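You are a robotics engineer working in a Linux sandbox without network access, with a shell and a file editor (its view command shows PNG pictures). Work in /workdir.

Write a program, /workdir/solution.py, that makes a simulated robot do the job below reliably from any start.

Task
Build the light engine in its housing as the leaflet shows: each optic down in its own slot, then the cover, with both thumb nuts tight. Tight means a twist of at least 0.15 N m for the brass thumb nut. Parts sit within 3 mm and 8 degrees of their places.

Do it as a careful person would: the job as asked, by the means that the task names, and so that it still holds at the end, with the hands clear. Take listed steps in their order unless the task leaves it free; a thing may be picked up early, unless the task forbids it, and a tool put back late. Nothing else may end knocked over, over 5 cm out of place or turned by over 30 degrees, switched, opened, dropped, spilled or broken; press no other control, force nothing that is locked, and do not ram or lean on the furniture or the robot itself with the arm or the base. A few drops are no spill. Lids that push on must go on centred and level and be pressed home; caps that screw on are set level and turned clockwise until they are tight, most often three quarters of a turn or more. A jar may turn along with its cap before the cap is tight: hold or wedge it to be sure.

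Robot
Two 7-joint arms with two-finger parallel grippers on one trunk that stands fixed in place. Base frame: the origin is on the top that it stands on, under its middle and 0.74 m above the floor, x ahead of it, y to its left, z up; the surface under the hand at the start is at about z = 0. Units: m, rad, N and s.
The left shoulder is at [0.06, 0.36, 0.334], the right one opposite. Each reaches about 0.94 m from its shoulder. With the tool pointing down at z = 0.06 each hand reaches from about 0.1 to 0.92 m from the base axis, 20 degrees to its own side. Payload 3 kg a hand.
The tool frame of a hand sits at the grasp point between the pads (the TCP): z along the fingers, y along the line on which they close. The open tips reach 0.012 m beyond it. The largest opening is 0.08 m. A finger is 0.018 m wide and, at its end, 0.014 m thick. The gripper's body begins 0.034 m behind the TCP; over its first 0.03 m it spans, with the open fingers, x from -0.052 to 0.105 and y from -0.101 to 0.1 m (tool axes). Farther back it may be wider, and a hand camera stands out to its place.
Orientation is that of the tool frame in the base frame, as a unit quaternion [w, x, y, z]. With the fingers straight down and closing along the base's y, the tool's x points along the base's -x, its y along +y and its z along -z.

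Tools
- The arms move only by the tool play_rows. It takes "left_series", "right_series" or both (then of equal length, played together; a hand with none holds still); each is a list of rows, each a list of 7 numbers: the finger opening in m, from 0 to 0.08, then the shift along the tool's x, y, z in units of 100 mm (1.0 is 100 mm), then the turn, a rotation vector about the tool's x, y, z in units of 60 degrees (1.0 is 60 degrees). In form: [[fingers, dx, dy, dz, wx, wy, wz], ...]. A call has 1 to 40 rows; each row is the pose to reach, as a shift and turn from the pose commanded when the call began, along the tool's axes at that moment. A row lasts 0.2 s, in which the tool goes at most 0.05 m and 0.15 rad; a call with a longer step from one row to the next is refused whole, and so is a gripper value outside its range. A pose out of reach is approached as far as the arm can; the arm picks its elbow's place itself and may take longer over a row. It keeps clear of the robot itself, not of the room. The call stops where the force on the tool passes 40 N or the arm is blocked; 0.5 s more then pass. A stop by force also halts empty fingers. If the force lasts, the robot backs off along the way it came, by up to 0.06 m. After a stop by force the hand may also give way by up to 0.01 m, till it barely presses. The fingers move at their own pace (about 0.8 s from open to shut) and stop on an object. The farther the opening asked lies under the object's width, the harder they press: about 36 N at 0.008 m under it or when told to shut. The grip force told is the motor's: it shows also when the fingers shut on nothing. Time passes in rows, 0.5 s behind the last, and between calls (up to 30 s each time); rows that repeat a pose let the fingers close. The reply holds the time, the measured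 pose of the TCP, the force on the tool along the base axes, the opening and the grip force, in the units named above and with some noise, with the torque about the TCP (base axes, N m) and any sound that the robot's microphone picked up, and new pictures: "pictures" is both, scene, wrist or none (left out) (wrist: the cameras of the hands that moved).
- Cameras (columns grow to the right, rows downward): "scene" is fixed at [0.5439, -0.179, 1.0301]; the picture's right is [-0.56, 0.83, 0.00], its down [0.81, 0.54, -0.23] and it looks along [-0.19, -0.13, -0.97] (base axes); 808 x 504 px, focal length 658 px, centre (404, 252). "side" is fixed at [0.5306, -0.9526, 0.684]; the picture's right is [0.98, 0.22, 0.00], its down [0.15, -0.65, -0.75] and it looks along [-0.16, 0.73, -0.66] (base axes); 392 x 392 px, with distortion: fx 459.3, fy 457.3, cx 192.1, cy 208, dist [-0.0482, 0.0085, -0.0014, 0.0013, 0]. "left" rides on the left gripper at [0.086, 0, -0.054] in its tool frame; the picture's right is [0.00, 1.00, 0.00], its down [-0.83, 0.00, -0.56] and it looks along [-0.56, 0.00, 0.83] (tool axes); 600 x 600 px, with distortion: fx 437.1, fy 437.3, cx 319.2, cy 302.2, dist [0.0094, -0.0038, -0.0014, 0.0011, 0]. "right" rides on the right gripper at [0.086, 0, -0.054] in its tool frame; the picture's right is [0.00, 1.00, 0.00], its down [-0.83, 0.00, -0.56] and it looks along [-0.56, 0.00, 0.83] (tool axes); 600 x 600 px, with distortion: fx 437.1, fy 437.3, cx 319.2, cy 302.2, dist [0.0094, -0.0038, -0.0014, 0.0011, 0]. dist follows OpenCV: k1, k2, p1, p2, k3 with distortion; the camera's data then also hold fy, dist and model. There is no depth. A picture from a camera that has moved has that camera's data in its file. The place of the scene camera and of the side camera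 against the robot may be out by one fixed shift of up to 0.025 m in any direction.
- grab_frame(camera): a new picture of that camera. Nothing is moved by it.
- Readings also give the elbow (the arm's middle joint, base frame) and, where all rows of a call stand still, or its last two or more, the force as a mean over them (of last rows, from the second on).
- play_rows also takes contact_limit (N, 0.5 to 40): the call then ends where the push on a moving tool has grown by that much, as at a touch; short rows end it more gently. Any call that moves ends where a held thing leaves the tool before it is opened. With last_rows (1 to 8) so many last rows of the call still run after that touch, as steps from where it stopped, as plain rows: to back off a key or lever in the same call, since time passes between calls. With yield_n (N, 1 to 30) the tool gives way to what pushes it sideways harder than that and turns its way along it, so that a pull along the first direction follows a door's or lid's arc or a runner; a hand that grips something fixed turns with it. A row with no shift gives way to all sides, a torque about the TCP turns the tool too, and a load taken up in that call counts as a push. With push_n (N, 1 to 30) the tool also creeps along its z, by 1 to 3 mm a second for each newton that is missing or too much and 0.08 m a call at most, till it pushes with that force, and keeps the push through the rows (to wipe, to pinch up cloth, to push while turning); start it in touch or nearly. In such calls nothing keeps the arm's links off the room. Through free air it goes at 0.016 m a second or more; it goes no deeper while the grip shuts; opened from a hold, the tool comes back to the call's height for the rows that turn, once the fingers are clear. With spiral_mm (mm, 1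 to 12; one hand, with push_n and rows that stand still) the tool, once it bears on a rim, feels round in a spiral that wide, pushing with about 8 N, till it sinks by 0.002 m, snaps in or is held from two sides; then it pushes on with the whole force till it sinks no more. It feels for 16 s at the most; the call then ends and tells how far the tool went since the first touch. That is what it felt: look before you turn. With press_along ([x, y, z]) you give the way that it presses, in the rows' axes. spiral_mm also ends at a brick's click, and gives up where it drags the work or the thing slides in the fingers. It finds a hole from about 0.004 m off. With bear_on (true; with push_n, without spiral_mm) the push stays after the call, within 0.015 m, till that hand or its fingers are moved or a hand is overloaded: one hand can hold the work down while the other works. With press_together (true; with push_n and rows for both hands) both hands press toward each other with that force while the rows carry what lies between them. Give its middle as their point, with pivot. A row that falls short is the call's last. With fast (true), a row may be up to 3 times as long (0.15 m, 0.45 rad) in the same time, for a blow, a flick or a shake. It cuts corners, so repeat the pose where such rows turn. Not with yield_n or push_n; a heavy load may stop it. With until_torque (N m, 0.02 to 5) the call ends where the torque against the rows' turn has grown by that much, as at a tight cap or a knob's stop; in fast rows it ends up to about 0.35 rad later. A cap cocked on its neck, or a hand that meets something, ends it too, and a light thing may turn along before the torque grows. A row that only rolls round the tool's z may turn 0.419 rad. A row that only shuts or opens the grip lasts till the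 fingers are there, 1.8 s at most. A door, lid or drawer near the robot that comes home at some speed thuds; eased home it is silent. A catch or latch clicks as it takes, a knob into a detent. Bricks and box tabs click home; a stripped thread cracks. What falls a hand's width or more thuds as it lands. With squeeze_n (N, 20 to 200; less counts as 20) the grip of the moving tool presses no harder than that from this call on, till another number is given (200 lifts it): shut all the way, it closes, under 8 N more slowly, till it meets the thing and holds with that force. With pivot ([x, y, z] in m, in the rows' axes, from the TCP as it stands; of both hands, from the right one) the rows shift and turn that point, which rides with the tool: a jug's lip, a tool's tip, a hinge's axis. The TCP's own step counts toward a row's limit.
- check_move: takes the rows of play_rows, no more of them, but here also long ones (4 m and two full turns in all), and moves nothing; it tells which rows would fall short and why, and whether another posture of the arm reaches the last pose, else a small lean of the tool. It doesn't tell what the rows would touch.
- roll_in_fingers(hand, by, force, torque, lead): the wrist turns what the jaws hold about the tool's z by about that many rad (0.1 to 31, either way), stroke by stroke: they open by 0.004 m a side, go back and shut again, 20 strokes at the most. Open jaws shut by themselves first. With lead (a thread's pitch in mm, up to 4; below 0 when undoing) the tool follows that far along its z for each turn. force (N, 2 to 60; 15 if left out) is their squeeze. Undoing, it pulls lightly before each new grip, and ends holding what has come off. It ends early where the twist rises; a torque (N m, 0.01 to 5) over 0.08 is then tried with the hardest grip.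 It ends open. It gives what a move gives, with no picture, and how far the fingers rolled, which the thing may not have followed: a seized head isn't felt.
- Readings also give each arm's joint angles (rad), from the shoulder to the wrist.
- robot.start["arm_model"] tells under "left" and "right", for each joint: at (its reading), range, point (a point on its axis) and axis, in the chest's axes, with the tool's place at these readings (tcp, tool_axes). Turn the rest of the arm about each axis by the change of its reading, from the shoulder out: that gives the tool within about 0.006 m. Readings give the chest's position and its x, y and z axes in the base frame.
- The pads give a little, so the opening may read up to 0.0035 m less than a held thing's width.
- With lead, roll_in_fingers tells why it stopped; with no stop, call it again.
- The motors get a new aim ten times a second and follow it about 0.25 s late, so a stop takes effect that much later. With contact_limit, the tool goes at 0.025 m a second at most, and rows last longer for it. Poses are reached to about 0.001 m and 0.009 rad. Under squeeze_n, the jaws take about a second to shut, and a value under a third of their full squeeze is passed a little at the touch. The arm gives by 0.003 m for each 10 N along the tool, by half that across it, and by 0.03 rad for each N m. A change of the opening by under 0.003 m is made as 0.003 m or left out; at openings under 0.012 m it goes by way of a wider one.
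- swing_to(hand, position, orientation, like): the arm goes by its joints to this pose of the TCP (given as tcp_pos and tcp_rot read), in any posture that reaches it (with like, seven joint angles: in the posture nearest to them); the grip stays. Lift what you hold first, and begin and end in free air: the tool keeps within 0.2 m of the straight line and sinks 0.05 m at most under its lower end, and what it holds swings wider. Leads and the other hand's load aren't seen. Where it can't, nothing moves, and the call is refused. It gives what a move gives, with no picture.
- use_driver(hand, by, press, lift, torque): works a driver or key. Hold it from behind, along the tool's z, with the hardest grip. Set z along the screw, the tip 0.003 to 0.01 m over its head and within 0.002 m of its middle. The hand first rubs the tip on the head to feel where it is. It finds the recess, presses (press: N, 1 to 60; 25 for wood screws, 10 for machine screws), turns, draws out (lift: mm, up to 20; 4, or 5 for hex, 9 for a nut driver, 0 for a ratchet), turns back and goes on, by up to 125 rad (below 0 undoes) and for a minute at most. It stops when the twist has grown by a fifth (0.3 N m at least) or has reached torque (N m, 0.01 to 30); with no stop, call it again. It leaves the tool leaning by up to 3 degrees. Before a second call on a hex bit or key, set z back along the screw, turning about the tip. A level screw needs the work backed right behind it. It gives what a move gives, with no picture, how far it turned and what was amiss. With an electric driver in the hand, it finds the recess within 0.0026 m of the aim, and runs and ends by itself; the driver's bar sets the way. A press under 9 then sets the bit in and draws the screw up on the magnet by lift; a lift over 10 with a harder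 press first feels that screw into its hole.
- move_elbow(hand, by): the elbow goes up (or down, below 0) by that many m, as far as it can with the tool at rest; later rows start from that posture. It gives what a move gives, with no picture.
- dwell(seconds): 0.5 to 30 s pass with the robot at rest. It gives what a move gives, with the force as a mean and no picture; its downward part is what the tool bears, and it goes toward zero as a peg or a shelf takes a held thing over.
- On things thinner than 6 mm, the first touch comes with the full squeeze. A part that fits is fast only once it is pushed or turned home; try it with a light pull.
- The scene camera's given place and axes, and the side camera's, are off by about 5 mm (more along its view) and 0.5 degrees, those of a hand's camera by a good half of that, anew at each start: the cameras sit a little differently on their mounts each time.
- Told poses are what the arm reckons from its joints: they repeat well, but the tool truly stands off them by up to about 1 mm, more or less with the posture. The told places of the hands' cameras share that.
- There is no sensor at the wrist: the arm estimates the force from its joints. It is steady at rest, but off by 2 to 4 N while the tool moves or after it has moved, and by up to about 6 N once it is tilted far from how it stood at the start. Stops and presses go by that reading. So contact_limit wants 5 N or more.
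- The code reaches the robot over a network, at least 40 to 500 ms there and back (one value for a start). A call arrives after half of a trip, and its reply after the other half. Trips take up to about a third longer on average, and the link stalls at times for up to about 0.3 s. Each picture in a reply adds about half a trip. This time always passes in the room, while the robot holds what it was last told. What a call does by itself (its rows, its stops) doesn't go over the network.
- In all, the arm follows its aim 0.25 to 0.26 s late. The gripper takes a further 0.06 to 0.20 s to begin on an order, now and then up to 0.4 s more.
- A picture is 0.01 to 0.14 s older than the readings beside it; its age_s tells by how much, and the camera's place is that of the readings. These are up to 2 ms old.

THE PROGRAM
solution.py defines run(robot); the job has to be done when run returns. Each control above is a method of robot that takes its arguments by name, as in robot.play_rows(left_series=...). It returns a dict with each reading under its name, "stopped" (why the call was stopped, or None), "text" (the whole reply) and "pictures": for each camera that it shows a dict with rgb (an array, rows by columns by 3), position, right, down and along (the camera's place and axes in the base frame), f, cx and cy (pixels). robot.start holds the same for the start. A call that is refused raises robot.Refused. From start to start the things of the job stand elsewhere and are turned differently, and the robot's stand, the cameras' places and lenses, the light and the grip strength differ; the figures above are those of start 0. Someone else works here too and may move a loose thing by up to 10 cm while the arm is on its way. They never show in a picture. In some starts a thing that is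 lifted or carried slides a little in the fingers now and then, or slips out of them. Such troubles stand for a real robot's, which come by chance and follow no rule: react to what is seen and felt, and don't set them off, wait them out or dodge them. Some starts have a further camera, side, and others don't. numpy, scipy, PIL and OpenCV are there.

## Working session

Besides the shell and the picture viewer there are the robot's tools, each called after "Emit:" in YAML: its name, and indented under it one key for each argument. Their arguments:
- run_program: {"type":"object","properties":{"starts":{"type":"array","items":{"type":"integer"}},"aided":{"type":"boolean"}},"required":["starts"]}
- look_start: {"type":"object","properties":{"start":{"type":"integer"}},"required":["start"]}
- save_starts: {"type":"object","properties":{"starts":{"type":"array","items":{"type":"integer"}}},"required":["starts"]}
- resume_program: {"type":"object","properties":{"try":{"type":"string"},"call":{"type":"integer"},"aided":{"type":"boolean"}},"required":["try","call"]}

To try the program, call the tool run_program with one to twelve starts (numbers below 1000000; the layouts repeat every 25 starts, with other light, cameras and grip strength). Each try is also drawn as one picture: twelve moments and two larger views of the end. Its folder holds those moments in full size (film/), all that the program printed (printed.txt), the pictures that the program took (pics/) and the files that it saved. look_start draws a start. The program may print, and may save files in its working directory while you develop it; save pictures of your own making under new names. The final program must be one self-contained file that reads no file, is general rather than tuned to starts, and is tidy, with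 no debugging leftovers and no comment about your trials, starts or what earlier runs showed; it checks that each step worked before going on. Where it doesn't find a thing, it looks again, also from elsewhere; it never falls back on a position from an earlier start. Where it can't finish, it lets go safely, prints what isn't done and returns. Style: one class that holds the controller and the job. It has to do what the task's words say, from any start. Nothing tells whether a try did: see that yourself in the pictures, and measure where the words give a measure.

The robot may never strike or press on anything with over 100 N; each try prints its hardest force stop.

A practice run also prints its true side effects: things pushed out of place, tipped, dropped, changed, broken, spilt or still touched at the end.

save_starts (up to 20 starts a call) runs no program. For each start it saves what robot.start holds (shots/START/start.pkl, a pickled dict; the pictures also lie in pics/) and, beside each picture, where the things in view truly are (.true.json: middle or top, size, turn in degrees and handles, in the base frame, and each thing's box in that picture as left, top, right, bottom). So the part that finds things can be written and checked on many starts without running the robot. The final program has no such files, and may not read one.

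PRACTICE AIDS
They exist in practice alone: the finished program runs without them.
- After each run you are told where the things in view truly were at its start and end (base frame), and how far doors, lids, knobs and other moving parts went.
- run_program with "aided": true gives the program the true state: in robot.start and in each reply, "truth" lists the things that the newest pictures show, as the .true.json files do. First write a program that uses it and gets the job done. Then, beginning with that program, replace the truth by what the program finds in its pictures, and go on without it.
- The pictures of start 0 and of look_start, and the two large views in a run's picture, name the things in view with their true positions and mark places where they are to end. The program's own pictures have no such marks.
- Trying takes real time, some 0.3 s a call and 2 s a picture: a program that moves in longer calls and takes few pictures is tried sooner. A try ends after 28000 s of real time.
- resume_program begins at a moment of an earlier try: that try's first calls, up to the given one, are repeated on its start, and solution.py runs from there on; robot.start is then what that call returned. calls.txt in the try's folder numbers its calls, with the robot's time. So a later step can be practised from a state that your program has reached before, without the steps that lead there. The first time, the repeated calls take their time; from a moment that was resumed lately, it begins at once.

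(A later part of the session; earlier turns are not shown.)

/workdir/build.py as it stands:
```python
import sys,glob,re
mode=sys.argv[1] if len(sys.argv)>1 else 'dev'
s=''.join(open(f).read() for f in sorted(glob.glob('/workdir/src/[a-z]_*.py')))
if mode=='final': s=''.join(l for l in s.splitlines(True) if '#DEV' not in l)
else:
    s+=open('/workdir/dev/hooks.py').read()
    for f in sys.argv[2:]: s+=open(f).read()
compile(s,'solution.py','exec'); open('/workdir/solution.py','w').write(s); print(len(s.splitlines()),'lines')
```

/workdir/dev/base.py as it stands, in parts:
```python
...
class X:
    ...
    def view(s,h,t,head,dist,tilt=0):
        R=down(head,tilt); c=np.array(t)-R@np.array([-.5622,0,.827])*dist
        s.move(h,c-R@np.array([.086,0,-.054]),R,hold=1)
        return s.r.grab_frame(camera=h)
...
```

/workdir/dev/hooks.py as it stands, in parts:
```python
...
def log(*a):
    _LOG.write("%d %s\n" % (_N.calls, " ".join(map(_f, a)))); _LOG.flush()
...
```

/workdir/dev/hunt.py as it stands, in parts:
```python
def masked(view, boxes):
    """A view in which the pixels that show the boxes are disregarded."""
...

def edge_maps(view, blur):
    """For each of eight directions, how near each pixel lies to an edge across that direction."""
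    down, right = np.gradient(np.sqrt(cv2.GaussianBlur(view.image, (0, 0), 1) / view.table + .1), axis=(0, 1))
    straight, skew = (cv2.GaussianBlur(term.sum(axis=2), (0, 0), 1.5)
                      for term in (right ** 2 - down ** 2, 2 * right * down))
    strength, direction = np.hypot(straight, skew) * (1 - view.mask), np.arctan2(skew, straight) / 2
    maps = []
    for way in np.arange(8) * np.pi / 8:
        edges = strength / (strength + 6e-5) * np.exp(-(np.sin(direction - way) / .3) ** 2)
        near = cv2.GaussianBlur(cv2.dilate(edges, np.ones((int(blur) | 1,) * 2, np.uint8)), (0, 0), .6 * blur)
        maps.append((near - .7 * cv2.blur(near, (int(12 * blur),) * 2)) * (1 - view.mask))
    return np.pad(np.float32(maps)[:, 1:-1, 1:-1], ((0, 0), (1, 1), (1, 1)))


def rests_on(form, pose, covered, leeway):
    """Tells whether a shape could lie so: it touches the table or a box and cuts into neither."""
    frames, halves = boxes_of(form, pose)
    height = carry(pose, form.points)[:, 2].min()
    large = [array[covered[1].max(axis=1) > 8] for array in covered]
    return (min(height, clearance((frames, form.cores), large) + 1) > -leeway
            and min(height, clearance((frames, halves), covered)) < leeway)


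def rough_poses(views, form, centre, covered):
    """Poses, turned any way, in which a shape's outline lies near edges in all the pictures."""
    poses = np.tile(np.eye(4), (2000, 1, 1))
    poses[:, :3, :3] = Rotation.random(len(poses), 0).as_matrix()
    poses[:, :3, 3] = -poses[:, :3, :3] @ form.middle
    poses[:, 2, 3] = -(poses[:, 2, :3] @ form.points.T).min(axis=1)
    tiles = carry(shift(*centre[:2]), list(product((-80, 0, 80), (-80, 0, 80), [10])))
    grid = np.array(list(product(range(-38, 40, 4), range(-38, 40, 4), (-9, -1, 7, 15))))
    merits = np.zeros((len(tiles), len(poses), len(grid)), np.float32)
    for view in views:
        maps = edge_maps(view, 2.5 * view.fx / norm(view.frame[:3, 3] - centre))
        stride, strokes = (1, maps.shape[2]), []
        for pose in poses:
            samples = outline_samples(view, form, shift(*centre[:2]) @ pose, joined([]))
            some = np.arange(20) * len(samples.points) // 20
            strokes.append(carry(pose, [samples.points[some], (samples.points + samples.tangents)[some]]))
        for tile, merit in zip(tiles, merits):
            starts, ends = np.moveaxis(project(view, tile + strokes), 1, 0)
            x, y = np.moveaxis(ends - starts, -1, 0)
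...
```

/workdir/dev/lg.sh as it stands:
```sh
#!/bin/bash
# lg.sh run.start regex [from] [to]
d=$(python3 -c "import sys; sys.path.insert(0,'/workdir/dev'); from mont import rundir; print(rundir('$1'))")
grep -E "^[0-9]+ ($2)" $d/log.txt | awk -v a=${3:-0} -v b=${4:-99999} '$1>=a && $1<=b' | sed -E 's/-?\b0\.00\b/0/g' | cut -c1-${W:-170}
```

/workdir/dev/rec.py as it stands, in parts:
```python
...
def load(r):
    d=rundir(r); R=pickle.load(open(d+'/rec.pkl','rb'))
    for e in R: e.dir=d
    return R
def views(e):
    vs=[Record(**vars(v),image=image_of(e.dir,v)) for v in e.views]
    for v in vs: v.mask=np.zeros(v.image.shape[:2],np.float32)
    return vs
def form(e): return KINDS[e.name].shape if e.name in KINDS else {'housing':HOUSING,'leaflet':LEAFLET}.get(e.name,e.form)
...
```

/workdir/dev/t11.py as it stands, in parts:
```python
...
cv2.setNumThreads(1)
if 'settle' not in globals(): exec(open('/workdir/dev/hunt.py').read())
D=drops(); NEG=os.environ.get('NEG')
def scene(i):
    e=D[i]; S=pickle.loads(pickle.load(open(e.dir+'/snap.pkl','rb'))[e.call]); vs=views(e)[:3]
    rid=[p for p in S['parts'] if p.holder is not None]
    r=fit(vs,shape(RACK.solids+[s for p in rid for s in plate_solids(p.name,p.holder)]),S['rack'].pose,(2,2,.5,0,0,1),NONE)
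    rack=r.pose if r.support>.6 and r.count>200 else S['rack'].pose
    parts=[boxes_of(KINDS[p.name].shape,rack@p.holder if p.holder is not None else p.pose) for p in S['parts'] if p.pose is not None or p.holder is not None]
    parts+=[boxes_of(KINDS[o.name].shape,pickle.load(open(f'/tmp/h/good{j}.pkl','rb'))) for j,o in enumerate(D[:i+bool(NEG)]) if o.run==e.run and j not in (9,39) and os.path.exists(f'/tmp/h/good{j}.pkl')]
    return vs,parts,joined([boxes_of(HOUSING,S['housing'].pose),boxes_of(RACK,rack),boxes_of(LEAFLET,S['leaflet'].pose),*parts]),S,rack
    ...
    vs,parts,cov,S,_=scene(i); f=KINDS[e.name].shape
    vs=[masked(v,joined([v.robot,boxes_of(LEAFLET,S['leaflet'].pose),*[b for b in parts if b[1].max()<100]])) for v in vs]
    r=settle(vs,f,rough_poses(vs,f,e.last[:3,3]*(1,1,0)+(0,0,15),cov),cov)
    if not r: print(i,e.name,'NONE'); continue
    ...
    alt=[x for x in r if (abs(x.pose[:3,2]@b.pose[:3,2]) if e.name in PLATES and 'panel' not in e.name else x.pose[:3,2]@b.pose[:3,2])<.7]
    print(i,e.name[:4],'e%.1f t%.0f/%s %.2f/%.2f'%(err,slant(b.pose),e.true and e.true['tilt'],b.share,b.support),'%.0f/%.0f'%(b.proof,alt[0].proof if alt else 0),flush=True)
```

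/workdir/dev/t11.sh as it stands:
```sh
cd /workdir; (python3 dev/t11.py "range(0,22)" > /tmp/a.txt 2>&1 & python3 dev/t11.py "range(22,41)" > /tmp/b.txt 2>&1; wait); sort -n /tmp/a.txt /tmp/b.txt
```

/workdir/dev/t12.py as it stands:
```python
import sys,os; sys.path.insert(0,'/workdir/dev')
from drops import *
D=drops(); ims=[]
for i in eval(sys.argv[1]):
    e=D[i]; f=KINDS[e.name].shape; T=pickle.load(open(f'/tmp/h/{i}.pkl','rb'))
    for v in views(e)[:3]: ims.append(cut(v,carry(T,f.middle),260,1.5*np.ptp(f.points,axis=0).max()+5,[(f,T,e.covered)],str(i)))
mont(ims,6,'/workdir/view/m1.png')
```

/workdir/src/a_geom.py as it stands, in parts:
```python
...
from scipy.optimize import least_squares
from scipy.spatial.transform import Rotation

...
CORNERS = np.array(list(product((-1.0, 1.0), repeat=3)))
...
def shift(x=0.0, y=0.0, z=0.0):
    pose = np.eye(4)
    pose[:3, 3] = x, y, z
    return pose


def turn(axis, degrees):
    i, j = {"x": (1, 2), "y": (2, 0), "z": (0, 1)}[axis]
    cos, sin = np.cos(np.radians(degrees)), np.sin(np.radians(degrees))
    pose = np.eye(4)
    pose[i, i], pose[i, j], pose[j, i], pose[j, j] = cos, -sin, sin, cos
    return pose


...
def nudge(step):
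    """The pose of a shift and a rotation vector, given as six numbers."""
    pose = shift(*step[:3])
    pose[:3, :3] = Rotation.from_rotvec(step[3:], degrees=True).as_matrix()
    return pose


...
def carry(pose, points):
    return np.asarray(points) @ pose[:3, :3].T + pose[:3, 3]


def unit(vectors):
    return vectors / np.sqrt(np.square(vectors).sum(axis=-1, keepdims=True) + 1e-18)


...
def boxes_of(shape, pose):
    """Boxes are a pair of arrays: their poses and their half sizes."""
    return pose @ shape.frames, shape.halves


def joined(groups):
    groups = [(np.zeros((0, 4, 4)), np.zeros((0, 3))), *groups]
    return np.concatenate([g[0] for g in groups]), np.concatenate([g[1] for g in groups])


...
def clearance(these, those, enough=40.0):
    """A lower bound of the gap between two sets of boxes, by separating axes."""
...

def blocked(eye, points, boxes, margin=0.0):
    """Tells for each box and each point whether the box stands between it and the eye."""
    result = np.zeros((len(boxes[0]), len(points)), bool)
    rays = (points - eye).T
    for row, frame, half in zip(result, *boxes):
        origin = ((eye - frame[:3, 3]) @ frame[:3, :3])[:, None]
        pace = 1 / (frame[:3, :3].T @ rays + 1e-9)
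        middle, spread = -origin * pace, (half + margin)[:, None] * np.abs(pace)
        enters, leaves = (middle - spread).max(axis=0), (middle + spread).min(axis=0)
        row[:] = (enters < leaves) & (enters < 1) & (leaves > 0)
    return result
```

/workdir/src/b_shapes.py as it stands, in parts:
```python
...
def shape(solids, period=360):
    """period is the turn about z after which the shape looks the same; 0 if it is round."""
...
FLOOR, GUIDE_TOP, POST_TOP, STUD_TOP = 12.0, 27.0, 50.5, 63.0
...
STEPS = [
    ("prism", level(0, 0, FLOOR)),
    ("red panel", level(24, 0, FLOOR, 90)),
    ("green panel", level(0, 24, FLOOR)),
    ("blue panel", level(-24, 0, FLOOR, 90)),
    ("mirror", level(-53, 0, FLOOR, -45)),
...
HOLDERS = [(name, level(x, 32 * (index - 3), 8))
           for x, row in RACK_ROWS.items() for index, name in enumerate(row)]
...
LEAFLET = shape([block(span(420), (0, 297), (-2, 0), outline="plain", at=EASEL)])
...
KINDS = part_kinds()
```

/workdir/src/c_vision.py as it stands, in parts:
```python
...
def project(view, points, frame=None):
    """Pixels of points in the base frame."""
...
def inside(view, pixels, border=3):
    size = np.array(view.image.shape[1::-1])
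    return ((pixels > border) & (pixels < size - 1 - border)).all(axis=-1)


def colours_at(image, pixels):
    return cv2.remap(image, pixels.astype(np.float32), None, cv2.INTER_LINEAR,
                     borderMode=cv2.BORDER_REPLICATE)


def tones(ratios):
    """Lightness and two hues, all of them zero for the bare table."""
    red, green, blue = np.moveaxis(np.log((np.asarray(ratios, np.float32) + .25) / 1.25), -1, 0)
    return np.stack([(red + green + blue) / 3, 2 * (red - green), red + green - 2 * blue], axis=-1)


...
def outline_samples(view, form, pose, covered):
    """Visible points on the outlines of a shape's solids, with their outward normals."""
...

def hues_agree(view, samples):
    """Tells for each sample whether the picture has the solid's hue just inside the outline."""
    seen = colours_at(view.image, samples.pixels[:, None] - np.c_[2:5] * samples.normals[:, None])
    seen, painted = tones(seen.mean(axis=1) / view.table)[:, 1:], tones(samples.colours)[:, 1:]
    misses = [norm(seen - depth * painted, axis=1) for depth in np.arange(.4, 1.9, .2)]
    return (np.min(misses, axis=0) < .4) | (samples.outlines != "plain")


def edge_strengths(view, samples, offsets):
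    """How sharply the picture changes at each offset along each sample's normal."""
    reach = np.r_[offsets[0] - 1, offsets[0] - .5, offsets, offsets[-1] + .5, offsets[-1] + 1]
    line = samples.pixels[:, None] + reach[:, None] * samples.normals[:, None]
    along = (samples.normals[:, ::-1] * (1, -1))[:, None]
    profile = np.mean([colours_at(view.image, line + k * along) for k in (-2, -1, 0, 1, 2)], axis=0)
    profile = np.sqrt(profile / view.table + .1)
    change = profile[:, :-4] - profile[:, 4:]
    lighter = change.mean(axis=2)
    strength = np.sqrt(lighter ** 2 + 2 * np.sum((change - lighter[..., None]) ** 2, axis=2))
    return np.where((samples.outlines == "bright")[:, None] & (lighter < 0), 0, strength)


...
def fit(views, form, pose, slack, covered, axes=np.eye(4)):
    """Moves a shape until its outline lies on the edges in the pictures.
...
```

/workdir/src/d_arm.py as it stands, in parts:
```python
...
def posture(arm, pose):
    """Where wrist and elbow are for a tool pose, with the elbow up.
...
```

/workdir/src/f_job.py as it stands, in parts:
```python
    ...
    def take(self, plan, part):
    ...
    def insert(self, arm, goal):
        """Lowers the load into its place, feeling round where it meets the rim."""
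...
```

```bash
cd /workdir && ls /tmp/h | wc -l; mkdir -p keep && cp -r /tmp/h keep/; for r in 008.10 019.13 019.14 019.18; do echo == $r; bash dev/lg.sh $r "LOST|SETBACK" | head -3; done; cat dev/off.py dev/mont.py; time NEG=1 bash dev/t11.sh | tr '\n' ';'
```

```text
69
== 008.10
== 019.13
59 SETBACK the prism is not where it was
292 SETBACK the converter slipped out of the fingers
292 LOST converter 0 [624.70 -367.00 70.70 | 179.92 0.14 -149.04] [288.76 124.37 70.32 | 179.96 0.04 -103.74]
== 019.14
220 SETBACK the yellow splitter slipped out of the fingers
220 LOST yellow splitter 0 [501.10 -463.40 125.50 | 179.99 -0.11 -168.86] [269.61 -30.18 124.91 | -179.96 -0.21 -123.47]
== 019.18
221 SETBACK the lens array slipped out of the fingers
221 LOST lens array 0 [504.50 -475.40 124.50 | 179.93 -0.09 -100.55] [230.48 -40.46 124.89 | 179.93 -0.19 -55.95]
import json,glob,time,sys,pickle
for f in ('a_geom','b_shapes','c_vision','d_arm'): exec(compile(open(f'/workdir/src/{f}.py').read(),f,'exec'))
sys.path.insert(0,'/workdir/dev')
from mont import mont
np.set_printoptions(precision=2,suppress=True,linewidth=170)
MOUNT=shift(86,0,-54); MOUNT[:3,:3]=np.array([[0,1,0],[-.827,0,-.5622],[-.5622,0,.827]]).T
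NONE=joined([])
def mk(png,delta=np.eye(4),gap=80,table=None):
    p=json.load(open(png[:-4]+'.json')); im=cv2.imread(png)[...,::-1].astype(np.float32)
    T=shift(*np.array(p['position'])*1e3); T[:3,:3]=Rotation.from_matrix(np.array([p['right'],p['down'],p['along']]).T).as_matrix()
    v=Record(image=im,told=T,frame=T@delta,fx=p['f'],fy=p.get('fy',p['f']),cx=p['cx'],cy=p['cy'],dist=p.get('dist',[0]*5),robot=NONE)
    v.table=np.median(im.reshape(-1,3),0) if table is None else np.array(table,np.float32)
    if 'left' in png or 'right' in png:
        v.tool=T@inv(MOUNT); b=boxes_of(hand_shape(gap),v.tool); v.robot=(b[0][:6],b[1][:6])
    return v
def ps(T):
    e=Rotation.from_matrix(T[:3,:3]).as_euler('xyz',degrees=True); return '[%.2f %.2f %.2f | %.2f %.2f %.2f]'%(*T[:3,3],*e)
def draw(v,items,z=1,cov=NONE):
    im=cv2.resize(v.image[...,::-1].clip(0,255).astype(np.uint8),None,fx=z,fy=z,interpolation=cv2.INTER_CUBIC)
    for form,T in items:
        for p in outline_samples(v,form,T,joined([cov,v.robot])).pixels: cv2.circle(im,tuple(np.round(((p+.5)*z-.5)*4).astype(int).tolist()),3,(0,255,0),-1,8,2)
    return im
import sys, cv2, numpy as np
import glob
def rundir(r):
    if r=='last': return sorted(glob.glob('/workdir/runs/*'))[-1]
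    if '/' in r: return r
    a,_,b=r.partition('.'); return (glob.glob(f'/workdir/runs/{int(a):03d}_start{b}') if b else glob.glob(f'/workdir/runs/{int(a):03d}_*'))[0]
def mont(files, cols, out, scale=1.0):
    ims=[cv2.imread(f) if isinstance(f,str) else f for f in files]
    h=max(i.shape[0] for i in ims); w=max(i.shape[1] for i in ims)
    rows=(len(ims)+cols-1)//cols
    M=np.zeros((rows*h,cols*w,3),np.uint8)
    for k,i in enumerate(ims):
        M[(k//cols)*h:(k//cols)*h+i.shape[0],(k%cols)*w:(k%cols)*w+i.shape[1]]=i
    if scale!=1: M=cv2.resize(M,None,fx=scale,fy=scale,interpolation=cv2.INTER_AREA if scale<1 else cv2.INTER_CUBIC)
    cv2.imwrite(out,M)
if __name__=='__main__':
    mont(sys.argv[4:],int(sys.argv[2]),sys.argv[1],float(sys.argv[3]))
0 pris 0.50/10;1 gree 0.47/4;3 pink 0.02/-46;4 lens 0.54/18;5 ultr 0.03/-40;6 conv 0.02/-49;7 obje 0.40/-18;9 nut 0.64/53;10 pris 0.51/20;12 blue 0.58/26;13 mirr 0.68/59;14 rela 0.30/-23;15 yell 0.02/-73;16 lens 0.64/33;17 cond 0.52/16;18 obje 0.48/13;20 nut 0.05/-40;21 nut 0.19/-0;22 blue 0.46/4;23 mirr 0.59/9;24 rela 0.03/-52;25 yell 0.00/0;26 lens 0.70/47;27 conv 0.03/-52;28 obje 0.32/-43;30 nut 0.02/-68;31 gree 0.45/-0;32 mirr 0.46/2;33 mirr 0.57/13;34 pink 0.03/-38;35 lens 0.56/13;36 ultr 0.03/-57;37 obje 0.43/-6;39 nut 0.43/-4;40 nut 0.02/-89;
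real	5m2.447s
user	9m19.565s
sys	0m3.941s
```

```bash
cd /workdir && python3 dev/t12.py "9,12,13,16,23,26"
```

```text
(no output)
```

View /workdir/view/m1.png

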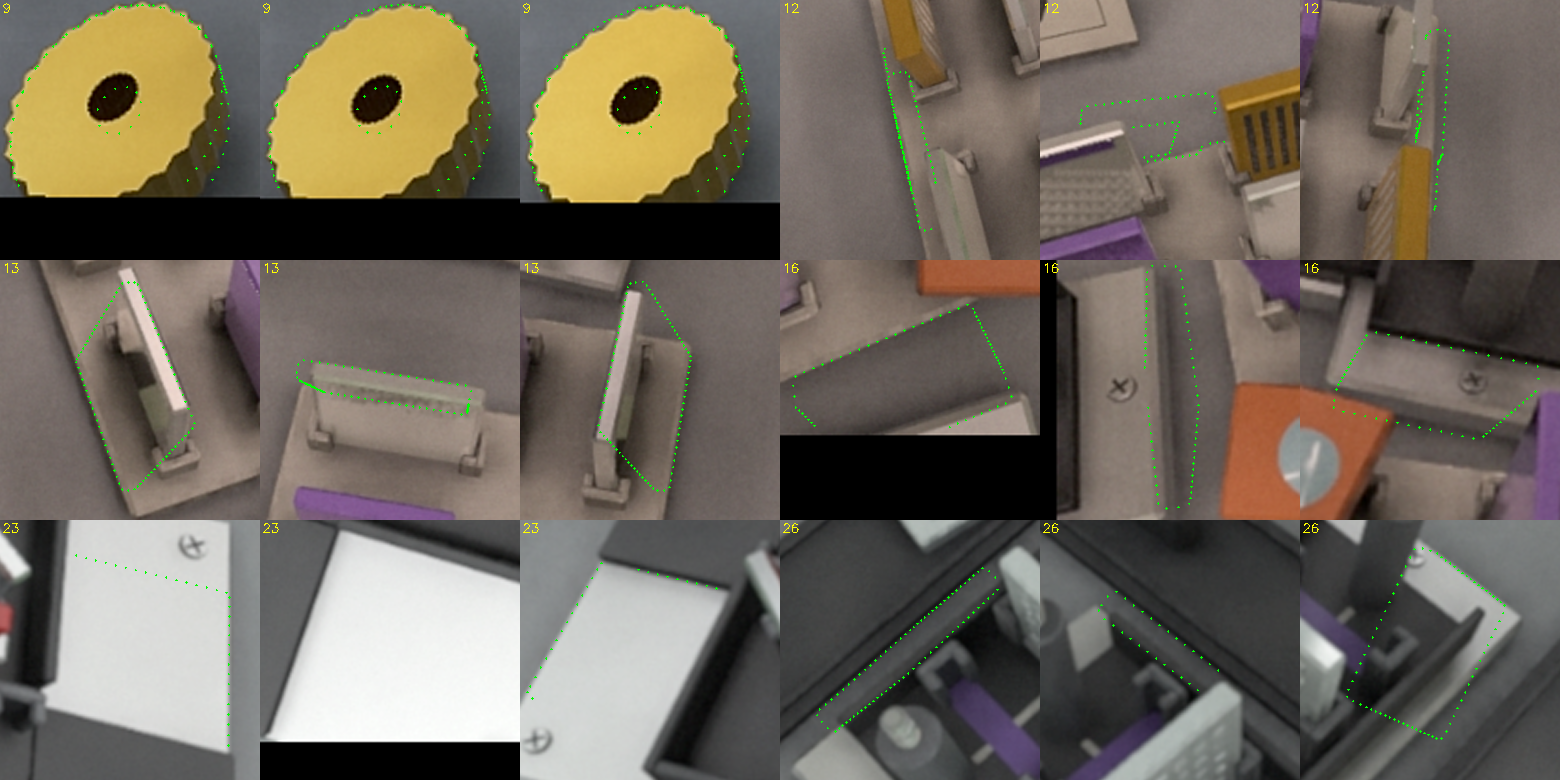

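```bash
cd /workdir && cat > /tmp/q.py <<'E'
import sys; sys.path.insert(0,'/workdir/dev')
from t11 import *
for i in (5,36,3,34,14,15,6,27,17,7,20,0,4,13,12):
    e=D[i]
    if not os.path.exists(f'/tmp/h/good{i}.pkl'): continue
    vs,parts,cov,S,_=scene(i); f=KINDS[e.name].shape; T=pickle.load(open(f'/tmp/h/good{i}.pkl','rb'))
    out=[]
    for v in vs:
        s=outline_samples(v,f,T,joined([cov,v.robot]))
        if not len(s.points): continue
        seen=tones(colours_at(v.image,s.pixels[:,None]-np.c_[2:5]*s.normals[:,None]).mean(1)/v.table)
        out.append('%s %.2f'%(np.median(seen,0),hues_agree(v,s).mean()))
    r=fit(vs,f,T,(1,1,1,2,2,2),cov)
    print(i,e.name[:5],tones(f.solids[0].colour),'|',*out,'share %.2f'%r.share, rests_on(f,r.pose,cov,2.5))
E
python3 /tmp/q.py
```

```text
5 ultra [-0.35  0.81 -1.06] | [-0.63  0.48 -0.67] 1.00 [-0.29  0.52 -0.73] 1.00 [-0.54  0.46 -0.6 ] 1.00 share 0.94 True
36 ultra [-0.35  0.81 -1.06] | [-0.25  0.27 -0.41] 1.00 [-0.21  0.37 -0.48] 1.00 [-0.07  0.38 -0.58] 1.00 share 0.92 True
3 pink  [-0.04  1.21  0.12] | [-0.22  0.99  0.06] 1.00 [-0.32  0.93  0.11] 1.00 [-0.46  0.94  0.11] 1.00 share 0.78 True
34 pink  [-0.04  1.21  0.12] | [-0.26  0.91  0.11] 1.00 [-0.29  0.9   0.08] 1.00 [-0.3   0.88  0.1 ] 1.00 share 0.87 True
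14 relay [-0.45  1.18  1.4 ] | [-0.62  0.93  1.03] 1.00 [-0.19  0.9   0.97] 1.00 [-0.66  0.89  0.98] 1.00 share 0.91 True
15 yello [-0.18  0.33  2.22] | [-0.06  0.26  1.55] 0.90 [-0.04  0.26  1.85] 1.00 [-0.36  0.27  1.68] 1.00 share 0.74 True
6 conve [0.03 0.41 1.71] | [-0.39  0.36  1.33] 0.77 [-0.37  0.28  0.84] 0.90 [-0.45  0.27  1.27] 0.67 share 0.69 True
27 conve [0.03 0.41 1.71] | [-0.49  0.39  1.52] 1.00 [-0.48  0.4   1.5 ] 1.00 [-0.6   0.38  1.38] 1.00 share 0.74 True
17 conde [-0.98  0.    0.  ] | [-0.71  0.08  0.09] 1.00 [-0.68  0.06  0.04] 1.00 [-0.72  0.07  0.06] 1.00 share 0.94 True
7 objec [-0.12 -0.04  0.02] | [-0.67 -0.01  0.01] 1.00 [-0.67  0.    0.  ] 1.00 [-0.88 -0.    0.02] 1.00 share 0.79 True
20 nut [0.03 0.41 1.71] | [-0.46  0.46  1.79] 0.92 [-0.39  0.46  1.78] 0.92 [-0.05  0.44  1.81] 0.92 share 0.74 True
0 prism [ 0.24 -0.17 -0.11] | [ 0.07  0.04 -0.08] 0.97 [ 0.19 -0.   -0.08] 0.97 [ 0.04  0.01 -0.08] 0.97 share 0.94 True
4 lens  [ 0.19 -0.13 -0.07] | [-0.08 -0.02  0.07] 1.00 [ 0.36 -0.01  0.03] 1.00 [-0.08 -0.03  0.06] 1.00 share 0.88 True
12 blue  [0.31 0.   0.  ] | [-0.08  0.02 -0.  ] 1.00 [-0.16  0.01  0.02] 1.00 [-0.14  0.01 -0.  ] 1.00 share 0.70 True
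```

```bash
cd /workdir && python3 - <<'E'
import re
p='src/c_vision.py'; s=open(p).read()
old=s[s.index('def hues_agree'):s.index('def edge_strengths')]
new='''def same_hue(seen, painted):
    """Tells where colours in a picture may be those of a paint, in light or in shade."""
    seen, painted = tones(seen)[..., 1:], tones(painted)[..., 1:]
    return np.min([norm(seen - depth * painted, axis=-1) for depth in np.arange(.4, 1.9, .2)], axis=0) < .4


def hues_agree(view, samples):
    """Tells for each sample whether the picture has the solid's hue just inside the outline."""
    seen = colours_at(view.image, samples.pixels[:, None] - np.c_[2:5] * samples.normals[:, None])
    return same_hue(seen.mean(axis=1) / view.table, samples.colours) | (samples.outlines != "plain")


'''
s=s.replace(old,new)
h=open('dev/hunt.py').read()
h=h.replace(h[:h.index('def edge_maps')],'''def masked(view, filled, framed):
    """A view that disregards all that shows of the filled boxes, and the edges of the framed ones."""
    mask = np.zeros(view.image.shape[:2], np.float32)
    for boxes in (filled, framed):
        for frame, half in zip(*boxes):
            corners = carry(frame, CORNERS * half)
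            if carry(inv(view.frame), corners)[:, 2].min() > 10:
                pixels = np.round(project(view, corners)).astype(np.int32)
                cv2.polylines(mask, [pixels[[0, 1, 3, 2, 0, 4, 5, 1, 3, 7, 5, 4, 6, 2, 6, 7]]], False, 1, 3)
                if boxes is filled:
                    cv2.fillConvexPoly(mask, cv2.convexHull(pixels), 1)
    return Record(**{**vars(view), "mask": mask})


''')
h=h.replace('''def edge_maps(view, blur):
    """For each of eight directions, how near each pixel lies to an edge across that direction."""
    down, right = np.gradient(np.sqrt(cv2.GaussianBlur(view.image, (0, 0), 1) / view.table + .1), axis=(0, 1))
''','''def edge_maps(view, colour, blur):
    """For each of eight directions, how near each pixel lies to an edge of the colour across it."""
    ratios = cv2.GaussianBlur(view.image, (0, 0), 1) / view.table
    telling = cv2.dilate(np.float32(same_hue(ratios, colour)), np.ones((7, 7))) * (1 - view.mask)
    down, right = np.gradient(np.sqrt(ratios + .1), axis=(0, 1))
''').replace("np.hypot(straight, skew) * (1 - view.mask)","np.hypot(straight, skew) * telling").replace("edge_maps(view, 2.5","edge_maps(view, form.solids[0].colour, 2.5")
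open(p,'w').write(s+h)
p='dev/t11.py'; s=open(p).read()
s=s.replace("if b[1].max()<100]])) for v in vs]","if b[1].max()<100]]),cov) for v in vs]")
open(p,'w').write(s)
E
git init -q . 2>/dev/null; printf 'runs\nshots\nview\npics\nstart0\nkeep\n' > .gitignore; git add -A >/dev/null 2>&1; git -c user.name=a -c user.email=a@b commit -qm "state" ; mv dev/hunt.py keep/; time bash dev/t11.sh
```

```text
0 pris e1.2 t0/0 0.94/1.00 215/0
1 gree e12.8 t11/10 0.49/0.59 10/0
3 pink e1.0 t92/90 0.77/0.86 53/0
4 lens e1.5 t17/17 0.85/0.94 51/0
5 ultr e16.4 t94/90 0.46/0.54 2/0
6 conv e1.0 t90/90 0.69/0.97 53/0
7 obje e0.9 t90/90 0.79/0.81 169/0
9 nut e-1.0 t15/None 0.64/0.69 53/0
10 pris e0.8 t92/90 0.84/0.87 122/0
12 blue e0.8 t89/90 0.71/0.74 78/0
13 mirr e107.4 t91/0 0.83/0.72 56/0
14 rela e0.5 t90/90 0.89/0.96 52/0
15 yell e1.6 t88/90 0.75/0.89 54/0
16 lens e0.3 t71/109 0.85/0.92 71/0
17 cond e0.8 t84/84 0.95/0.98 102/0
18 obje e1.9 t90/90 0.79/0.81 170/0
20 nut e-1.0 t3/None 0.78/0.91 83/0
21 nut e-1.0 t1/None 0.88/1.00 108/0
22 blue e54.4 t69/0 0.41/0.49 -13/0
23 mirr e0.5 t170/10 0.69/0.82 34/0
24 rela e1.5 t90/90 0.88/0.93 36/0
25 yell e0.9 t89/90 0.85/0.94 55/0
26 lens e1.1 t95/95 0.87/0.94 63/0
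27 conv e2.3 t63/90 0.64/0.64 19/0
28 obje e1.1 t165/164 0.83/0.85 176/0
30 nut e-1.0 t6/None 0.80/0.82 38/0
31 gree e0.6 t89/90 0.75/0.81 93/0
32 mirr e0.6 t80/83 0.82/0.84 61/0
33 mirr e1.1 t146/34 0.72/0.93 44/0
34 pink e1.3 t80/77 0.88/0.91 84/0
35 lens e0.7 t110/71 0.85/0.92 65/0
36 ultr e0.6 t180/0 0.90/0.97 56/0
37 obje e7.5 t90/0 0.50/0.55 21/0
39 nut e-1.0 t171/None 0.46/0.55 2/0
40 nut e-1.0 t1/None 0.86/0.98 103/0bash: git: command not found

real	5m21.707s
user	9m53.722s
sys	0m4.332s
```

```bash
cd /workdir && rm -f .gitignore; python3 dev/t12.py "1,5,13,22,37,39"
```

```text
(no output)
```

View /workdir/view/m1.png

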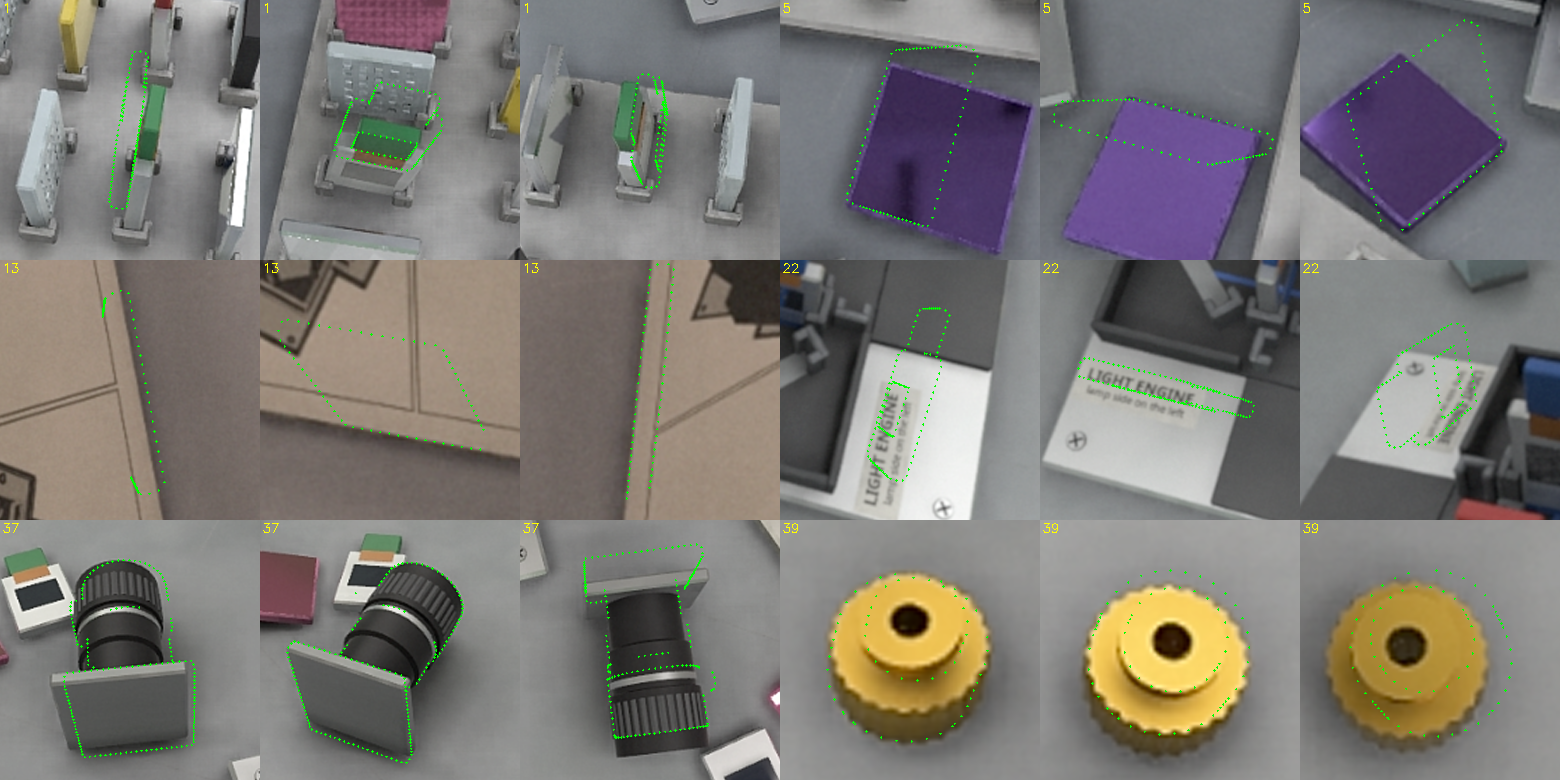

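```bash
cd /workdir && cat > /tmp/q.py <<'E'
import sys; sys.path.insert(0,'/workdir/dev')
from t11 import *
from scipy.spatial import cKDTree
for i in eval(sys.argv[1]):
    e=D[i]
    vs,parts,cov,S,_=scene(i); f=KINDS[e.name].shape; T=pickle.load(open(f'/tmp/h/good{i}.pkl','rb'))
    vs=[masked(v,joined([v.robot,boxes_of(LEAFLET,S['leaflet'].pose),*[b for b in parts if b[1].max()<100]]),cov) for v in vs]
    t=time.time(); G=list(rough_poses(vs,f,e.last[:3,3]*(1,1,0)+(0,0,15),cov)); tr=cKDTree(carry(T,f.points))
    r=fit(vs,f,T,(1,1,1,2,2,2),cov)
    print(i,e.name,'%.1fs'%(time.time()-t),carry(T,f.middle)-e.last[:3,3]*(1,1,0),'%.2f/%.0f'%(r.share,r.proof),[int(tr.query(carry(g,f.points))[0].max()) for g in G])
E
python3 /tmp/q.py "1,5,22,27"
```

```text
1 green panel 7.5s [-0.69 -4.57 35.53] 0.74/61 [90, 88, 111, 9, 75, 13, 49, 103, 91, 11, 48, 90, 16, 118, 49, 117, 119, 67, 113, 91, 79, 12, 47, 79, 94, 141, 78, 101, 23, 80]
5 ultraviolet filter 5.4s [-38.38  50.05   1.94] 0.94/99 [4, 3, 6, 8, 45, 43, 48, 47, 46, 42, 43, 44, 37, 41, 47, 45, 48, 47, 42, 38, 36, 41, 39, 42, 37, 45, 40, 40, 46, 54]
22 blue panel 7.3s [-0.34  0.36 37.96] 0.73/37 [123, 62, 70, 126, 70, 89, 63, 57, 113, 84, 75, 111, 91, 73, 97, 62, 81, 59, 101, 127, 122, 115, 81, 86, 120, 100, 59, 93, 125, 54]
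27 converter 5.3s [ 0.17  4.67 28.7 ] 0.64/19 [27, 10, 23, 20, 22, 24, 34, 36, 23, 24, 33, 110, 83, 100, 38, 26, 29, 28, 109, 98, 39, 45, 105, 45, 110, 108, 25, 32, 34, 108]
```

```bash
cd /workdir && mkdir -p keep/v1 && cp -r src keep/v1/ && python3 - <<'E'
p='src/a_geom.py'; s=open(p).read()
s=s.replace("from scipy.spatial.transform","from scipy.spatial import ConvexHull\nfrom scipy.spatial.transform")
s=s.replace('''def blocked(eye''','''def laid(form, pose, height=0.0):
    """The nearest pose in which a shape lies at rest on a level surface."""
    facets = ConvexHull(form.points - form.middle).equations
    axis = np.argmax(np.abs(pose[2, :3]))
    base = pose[:3, :3] @ facets[np.argmax(facets[:, axis] / facets[:, 3] * pose[2, axis]), :3]
    middle = carry(pose, form.middle)
    lean = unit(np.cross(base, (0, 0, -1))) * np.degrees(np.arccos(min(-base[2], 1)))
    pose = nudge([*middle, *lean]) @ shift(*-middle) @ pose
    return shift(z=height - carry(pose, form.points)[:, 2].min()) @ pose


def rests_of(form):
    """The six ways in which a shape can lie on the table: upright first, upside down last."""
    turns = [turn(axis, degrees) for axis, degrees in zip("xxxyyx", (0, 90, -90, 90, -90, 180))]
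    return [laid(form, pose @ shift(*-form.middle)) for pose in turns]


def rests_on(form, pose, covered, leeway):
    """Tells whether a shape could lie so: it touches the table or a box and cuts into neither."""
    frames, halves = boxes_of(form, pose)
    height = carry(pose, form.points)[:, 2].min()
    large = [array[covered[1].max(axis=1) > 8] for array in covered]
    return (min(height, clearance((frames, form.cores), large) + 1) > -leeway
            and min(height, clearance((frames, halves), covered)) < leeway)


def blocked(eye''')
open(p,'w').write(s)
p='src/c_vision.py'; s=open(p).read()
s=s[:s.index('def masked')]+'''def masked(view, filled, framed):
    """A view that disregards the filled boxes and makes little of the edges of the framed ones."""
    mask = np.zeros(view.image.shape[:2], np.float32)
    for (frames, halves), fill in ((framed, False), (filled, True)):
        for frame, half in zip(frames, 1.03 * halves + .5 if fill else halves):
            corners = carry(frame, CORNERS * half)
            if carry(inv(view.frame), corners)[:, 2].min() < 10:
                continue
            pixels = np.round(project(view, corners)).astype(np.int32)
            if fill:
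                cv2.fillConvexPoly(mask, cv2.convexHull(pixels), 1)
            else:
                cv2.polylines(mask, [pixels[[0, 1, 3, 2, 0, 4, 5, 1, 3, 7, 5, 4, 6, 2, 6, 7]]], False, .7, 3)
    return Record(**{**vars(view), "mask": mask})


'''+s[s.index('def edge_maps'):s.index('def rests_on')]+'''def rough_poses(views, form, centre, covered, turns, count):
    """Poses round a centre, turned in any of the given ways, whose outline lies near edges."""
    poses = [shift(*-carry(pose, form.middle)[:2], -carry(pose, form.points)[:, 2].min()) @ pose for pose in turns]
    tiles = carry(shift(*centre[:2]), list(product((-80, 0, 80), (-80, 0, 80), [10])))
    grid = np.array(list(product(range(-38, 40, 4), range(-38, 40, 4), (-10, -2, 3, 9, 17))))
    merits = np.zeros((len(tiles), len(poses), len(grid)), np.float32)
    for view in views:
        maps = edge_maps(view, form.solids[0].colour, 2.5 * view.fx / norm(view.frame[:3, 3] - centre))
        stride, strokes = (1, maps.shape[2]), []
        for pose in poses:
            samples = outline_samples(view, form, shift(*centre[:2]) @ pose, joined([]))
            some = np.arange(24) * len(samples.points) // 24
            strokes.append(carry(pose, [samples.points[some], (samples.points + samples.tangents)[some]]))
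        for tile, merit in zip(tiles, merits):
            starts, ends = np.moveaxis(project(view, tile + strokes), 1, 0)
            x, y = np.moveaxis(ends - starts, -1, 0)
            ways = np.round(np.arctan2(x, -y) * 8 / np.pi).astype(int) % 8
            offsets = np.round(starts - project(view, tile)).astype(int) @ stride + ways * maps[0].size
            anchors = np.round(project(view, tile + grid)).astype(int)
            seen, anchors = inside(view, anchors, 20), anchors @ stride
            for row, offset in zip(merit, offsets):
                row += maps.take(offset[:, None] + anchors, mode="clip").mean(axis=0) * seen
    best, spots = merits.max(axis=2), []
    for tile, index in zip(*np.unravel_index(np.argsort(-best, axis=None)[:3000], best.shape)):
        spot = tiles[tile] + grid[merits[tile, index].argmax()]
        if len(spots) < count and sum(norm((spot - other)[:2]) < 12 for other in spots) < 4:
            if rests_on(form, shift(*spot) @ poses[index], covered, 7):
                spots.append(spot)
                yield shift(*spot) @ poses[index]


def any_poses(views, form, centre, covered):
    """Rough poses of a shape that has fallen: lying flat, or turned any way."""
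    flat = [turn("z", yaw) @ rest for rest in rests_of(form) for yaw in range(0, 360, 8)]
    leaning = [nudge([0, 0, 0, *spin]) for spin in Rotation.random(2000, 0).as_rotvec(degrees=True)]
    return [*rough_poses(views, form, centre, covered, flat, 12),
            *rough_poses(views, form, centre, covered, leaning, 24)]


def settle(views, form, guesses, covered):
    """The best fit from any of the guesses, also tried in the quarter turns that look alike."""
    def best(poses, slack, earlier=()):
        fits = [*earlier, *(fit(views, form, pose, slack, covered) for pose in poses)]
        return sorted((found for found in fits if rests_on(form, found.pose, covered, 2.5)),
                      key=lambda found: -found.proof)

    def flat(poses):
        poses = (laid(form, pose, height) for pose in poses for height in (0, 8, FLOOR))
        return [pose for pose in poses if rests_on(form, pose, covered, 1)]

    size = np.ptp(form.points, axis=0)
    turns = [nudge([*form.middle, *quarter.as_rotvec(degrees=True)]) @ shift(*-form.middle)
             for quarter in Rotation.create_group("O") if np.abs(np.abs(quarter.apply(size)) - size).max() < 11]
    dice, slack = np.random.default_rng(0), np.array([2, 2, 2.5, *[min(6, 400 / size.max())] * 3])
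    fits = best(flat(guesses), slack * (1, 1, .2, .1, .1, 1), best(guesses, 1.3 * slack))
    fits = best([found.pose for found in fits[:6]], slack, fits)
    for _ in range(3):
        jolts = [shift(*form.middle) @ nudge(dice.normal(0, 1.3 * slack)) @ shift(*-form.middle) for _ in range(8)]
        fits = best([found.pose @ jolt for found in fits[:2] for jolt in jolts], slack, fits)
        others = [found.pose @ other for found in fits[:1] for other in turns]
        fits = best(flat(others), slack * (1, 1, .2, .1, .1, 1), best(others, slack, fits))
    return best([found.pose for found in fits[:6]], .3 * slack)


'''
open(p,'w').write(s)
p='dev/t11.py'; s=open(p).read()
s=s.replace("vs,parts,cov,S,_=scene(i); f=","vs,parts,cov,S,rack=scene(i); f=")
s=s.replace("r=settle(vs,f,rough_poses(vs,f,e.last[:3,3]*(1,1,0)+(0,0,15),cov),cov)","""c=e.last[:3,3]*(1,1,0)+(0,0,15); t0=time.time()
    G=[T for T in [rack@h for n,h in HOLDERS if n==e.name]+[S['housing'].pose@h for n,h in STEPS if n==e.name] if norm((T[:3,3]-c)[:2])<20]
    r=settle(vs,f,G+any_poses(vs,f,c,cov),cov)""")
s=s.replace("alt[0].proof if alt else 0),","alt[0].proof if alt else 0),'%.0fs'%(time.time()-t0),")
open(p,'w').write(s)
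E
time bash dev/t11.sh
```

```text
0 pris e1.2 t0/0 0.94/1.00 215/0 36s
1 gree e1.3 t11/10 0.75/0.87 75/0 29s
3 pink e1.0 t93/90 0.80/0.87 63/0 28s
4 lens e1.5 t163/17 0.85/0.94 52/0 26s
5 ultr e1.1 t90/90 0.94/0.99 100/0 24s
6 conv e1.0 t90/90 0.70/0.97 53/0 22s
7 obje e0.9 t90/90 0.79/0.81 169/0 29s
9 nut e-1.0 t0/None 0.69/0.80 72/0 32s
10 pris e0.8 t92/90 0.84/0.87 121/0 33s
12 blue e0.8 t89/90 0.71/0.74 78/0 27s
13 mirr e1.8 t1/0 0.82/0.87 63/0 27s
14 rela e0.5 t90/90 0.91/0.97 62/0 25s
15 yell e1.7 t91/90 0.81/0.93 71/0 30s
16 lens e0.3 t71/109 0.85/0.92 73/0 28s
17 cond e0.8 t97/84 0.95/0.98 104/0 26s
18 obje e1.9 t90/90 0.79/0.82 172/0 33s
20 nut e-1.0 t3/None 0.79/0.91 86/0 34s
21 nut e-1.0 t1/None 0.88/1.00 108/0 31s
22 blue e1.2 t0/0 0.77/0.86 56/0 25s
23 mirr e0.5 t10/10 0.69/0.82 41/0 25s
24 rela e1.5 t90/90 0.89/0.94 45/0 22s
25 yell e0.9 t89/90 0.86/0.95 68/0 21s
26 lens e1.1 t96/95 0.88/0.95 69/0 20s
27 conv e1.4 t90/90 0.71/0.79 32/0 22s
28 obje e1.1 t165/164 0.83/0.85 179/0 32s
30 nut e-1.0 t2/None 0.75/0.81 38/0 31s
31 gree e0.6 t89/90 0.75/0.81 93/0 21s
32 mirr e0.6 t80/83 0.82/0.85 68/0 26s
33 mirr e1.1 t146/34 0.73/0.93 48/0 26s
34 pink e1.3 t100/77 0.87/0.91 87/0 26s
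35 lens e0.7 t110/71 0.85/0.92 67/0 25s
36 ultr e0.6 t180/0 0.90/0.97 63/0 27s
37 obje e2.5 t0/0 0.59/0.70 62/0 34s
39 nut e-1.0 t171/None 0.46/0.54 2/0 36s
40 nut e-1.0 t1/None 0.86/0.98 101/0 31s
real	8m41.692s
user	15m50.660s
sys	0m6.553s
```

```bash
cd /workdir && cp -r /tmp/h keep/ && cat > /tmp/q.py <<'E'
import sys; sys.path.insert(0,'/workdir/dev')
from t11 import *
print([i for i,e in enumerate(D) if np.allclose(e.views[0].frame,e.views[0].told)])
print([(i,e.run,e.name) for i,e in enumerate(D) if not os.path.exists(f'/tmp/h/good{i}.pkl')])
E
python3 /tmp/q.py; bash dev/lg.sh 020.5 "option|STOP|SETBACK|cal|MAP" 0 80 | cut -c1-150; sed -n 60,70p runs/020_start5/calls.txt | cut -c1-200
```

```text
[21, 37, 39]
[(2, '020.2', 'mirror'), (8, '020.2', 'cover'), (11, '020.3', 'red panel'), (19, '020.3', 'cover'), (29, '020.4', 'cover'), (38, '020.5', 'cover')]
19 cal 0.99 491 [0.03 -0.35 1.42 0.21 0 0 -0.53 -2.55 0.10 0.01 -0.02 -0.02] 0.24
22 cal 0.99 670 [-0.21 2.09 2.41 0.30 -0.04 -0.01 1.67 -2.40 0.16 0.02 -0.04 -0.03] 0.24
25 cal 0.98 629 [-0.15 0.78 2.18 0.30 -0.03 0.04 0.33 -2.66 -0.09 0.05 -0.05 -0.08] 0.23
28 cal 0.99 732 [-0.06 0.79 1.80 0.29 -0.02 0.20 0.14 -2.62 0.23 0.07 -0.04 -0.23] 0.22
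31 cal 0.99 528 [-0.04 0.83 1.97 0.32 -0.03 0.16 0.13 -2.63 0.06 0.07 -0.04 -0.19] 0.22
34 cal 0.99 662 [-0.17 0.85 2.02 0.33 0 0.07 0.24 -2.61 -0.02 0.08 -0.04 -0.10] 0.25
37 cal 0.99 619 [-0.20 0.87 2.00 0.33 0.01 0.03 0.27 -2.59 0 0.09 -0.03 -0.06] 0.25
50 MAP housing [297.89 -214.41 0 | 0.09 -0.03 -45.01]
50 MAP leaflet [457.22 -75.84 -4.09 | 0 0 -48.45]
50 MAP rack [408.93 -445.40 0 | 0 0 -27.11]
50 MAP cover [205.13 134.53 0 | 0 0 48.88]
50 MAP objective [265.95 -365.92 0 | 0 0 -4.59]
50 MAP prism [170.67 -276.47 0 | 0 0 21.77]
50 MAP nut [185.14 -107.14 0 | 0 0 -5.62]
50 MAP nut [128.84 195.57 0 | 0 0 11.25]
53 option left prism 64.21 [0 0 26.00 | 180.00 0 0] 111111 [-80, 646, 26, -33, 0, 0] [-68, 622, 38, -22, 0, 0]
54 option left prism 66.28 [0 0 26.00 | 180.00 0 0] 111111 [-80, 646, 26, -33, 0, 0] [-68, 622, 38, -112, 0, 0]
55 option left prism 69.64 [0 0 26.00 | 180.00 15.00 0] 111111 [-80, 646, 26, -33, -15, -3] [-68, 622, 38, -22, -14, -6]
56 option left prism 71.76 [0 0 26.00 | 180.00 15.00 0] 111111 [-80, 646, 26, -33, -15, -3] [-68, 622, 38, -112, -6, 14]
57 option left prism 49.68 [0 0 26.00 | 180.00 15.00 0] 111111 [-80, 646, 26, -33, -15, -3] [-54, 793, 26, 39, -2, -15]
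58 option left prism 50.23 [0 0 26.00 | 180.00 15.00 0] 111111 [-80, 646, 26, -33, -15, -3] [-54, 793, 26, 9, -9, -12]
59 option right prism 57.32 [0 0 26.00 | 180.00 -45.00 180.00] 111111 [37, 139, 26, -60, 12, 43] [10, 478, 26, -145, 44, -8]
60 option right prism 58.39 [0 0 26.00 | 180.00 -45.00 180.00] 111111 [37, 139, 26, -60, 12, 43] [10, 478, 26, -175, 35, -29]
61 option left prism 87.06 [0 0 26.00 | 180.00 -45.00 180.00] 111111 [-80, 646, 26, 147, -44, -9] [-54, 793, 26, -111, 18, -41]
67 STOP stopped in row 1 (left hand): the arm was blocked (forearm on something outside); the commanded pose is now the measured one
69 SETBACK the fingers did not close on the prism
75 option right red panel 35.18 [0 0 49.00 | 180.00 -15.00 180.00] 111111 [-24, 383, 57, -48, 1, 15] [27, 285, 61, -27, -5, 14]
60 89.5 s check_move
61 89.9 s check_move
62 90.2 s check_move
63 94.9 s play_rows
64 95.1 s grab_frame
65 97.1 s play_rows
66 98.5 s play_rows
67 101.3 s play_rows
68 102.6 s play_rows
69 104.3 s play_rows
70 106.0 s move_elbow
```

```bash
cd /workdir && cat > dev/x6.py <<'E'
def DEV_MAIN(b):
    for a in b.arms: log("ARM",a.side,a.pose,a.elbow,posture(a,a.pose).elbow,posture(a,a.pose).wrist,a.joints,a.force)
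    for c in b.robot.start["pictures"].keys()|{"scene","side"}:
        with suppress(Exception): b.robot.grab_frame(camera=c)
E
python3 build.py dev dev/x6.py
```

```text
1550 lines
```

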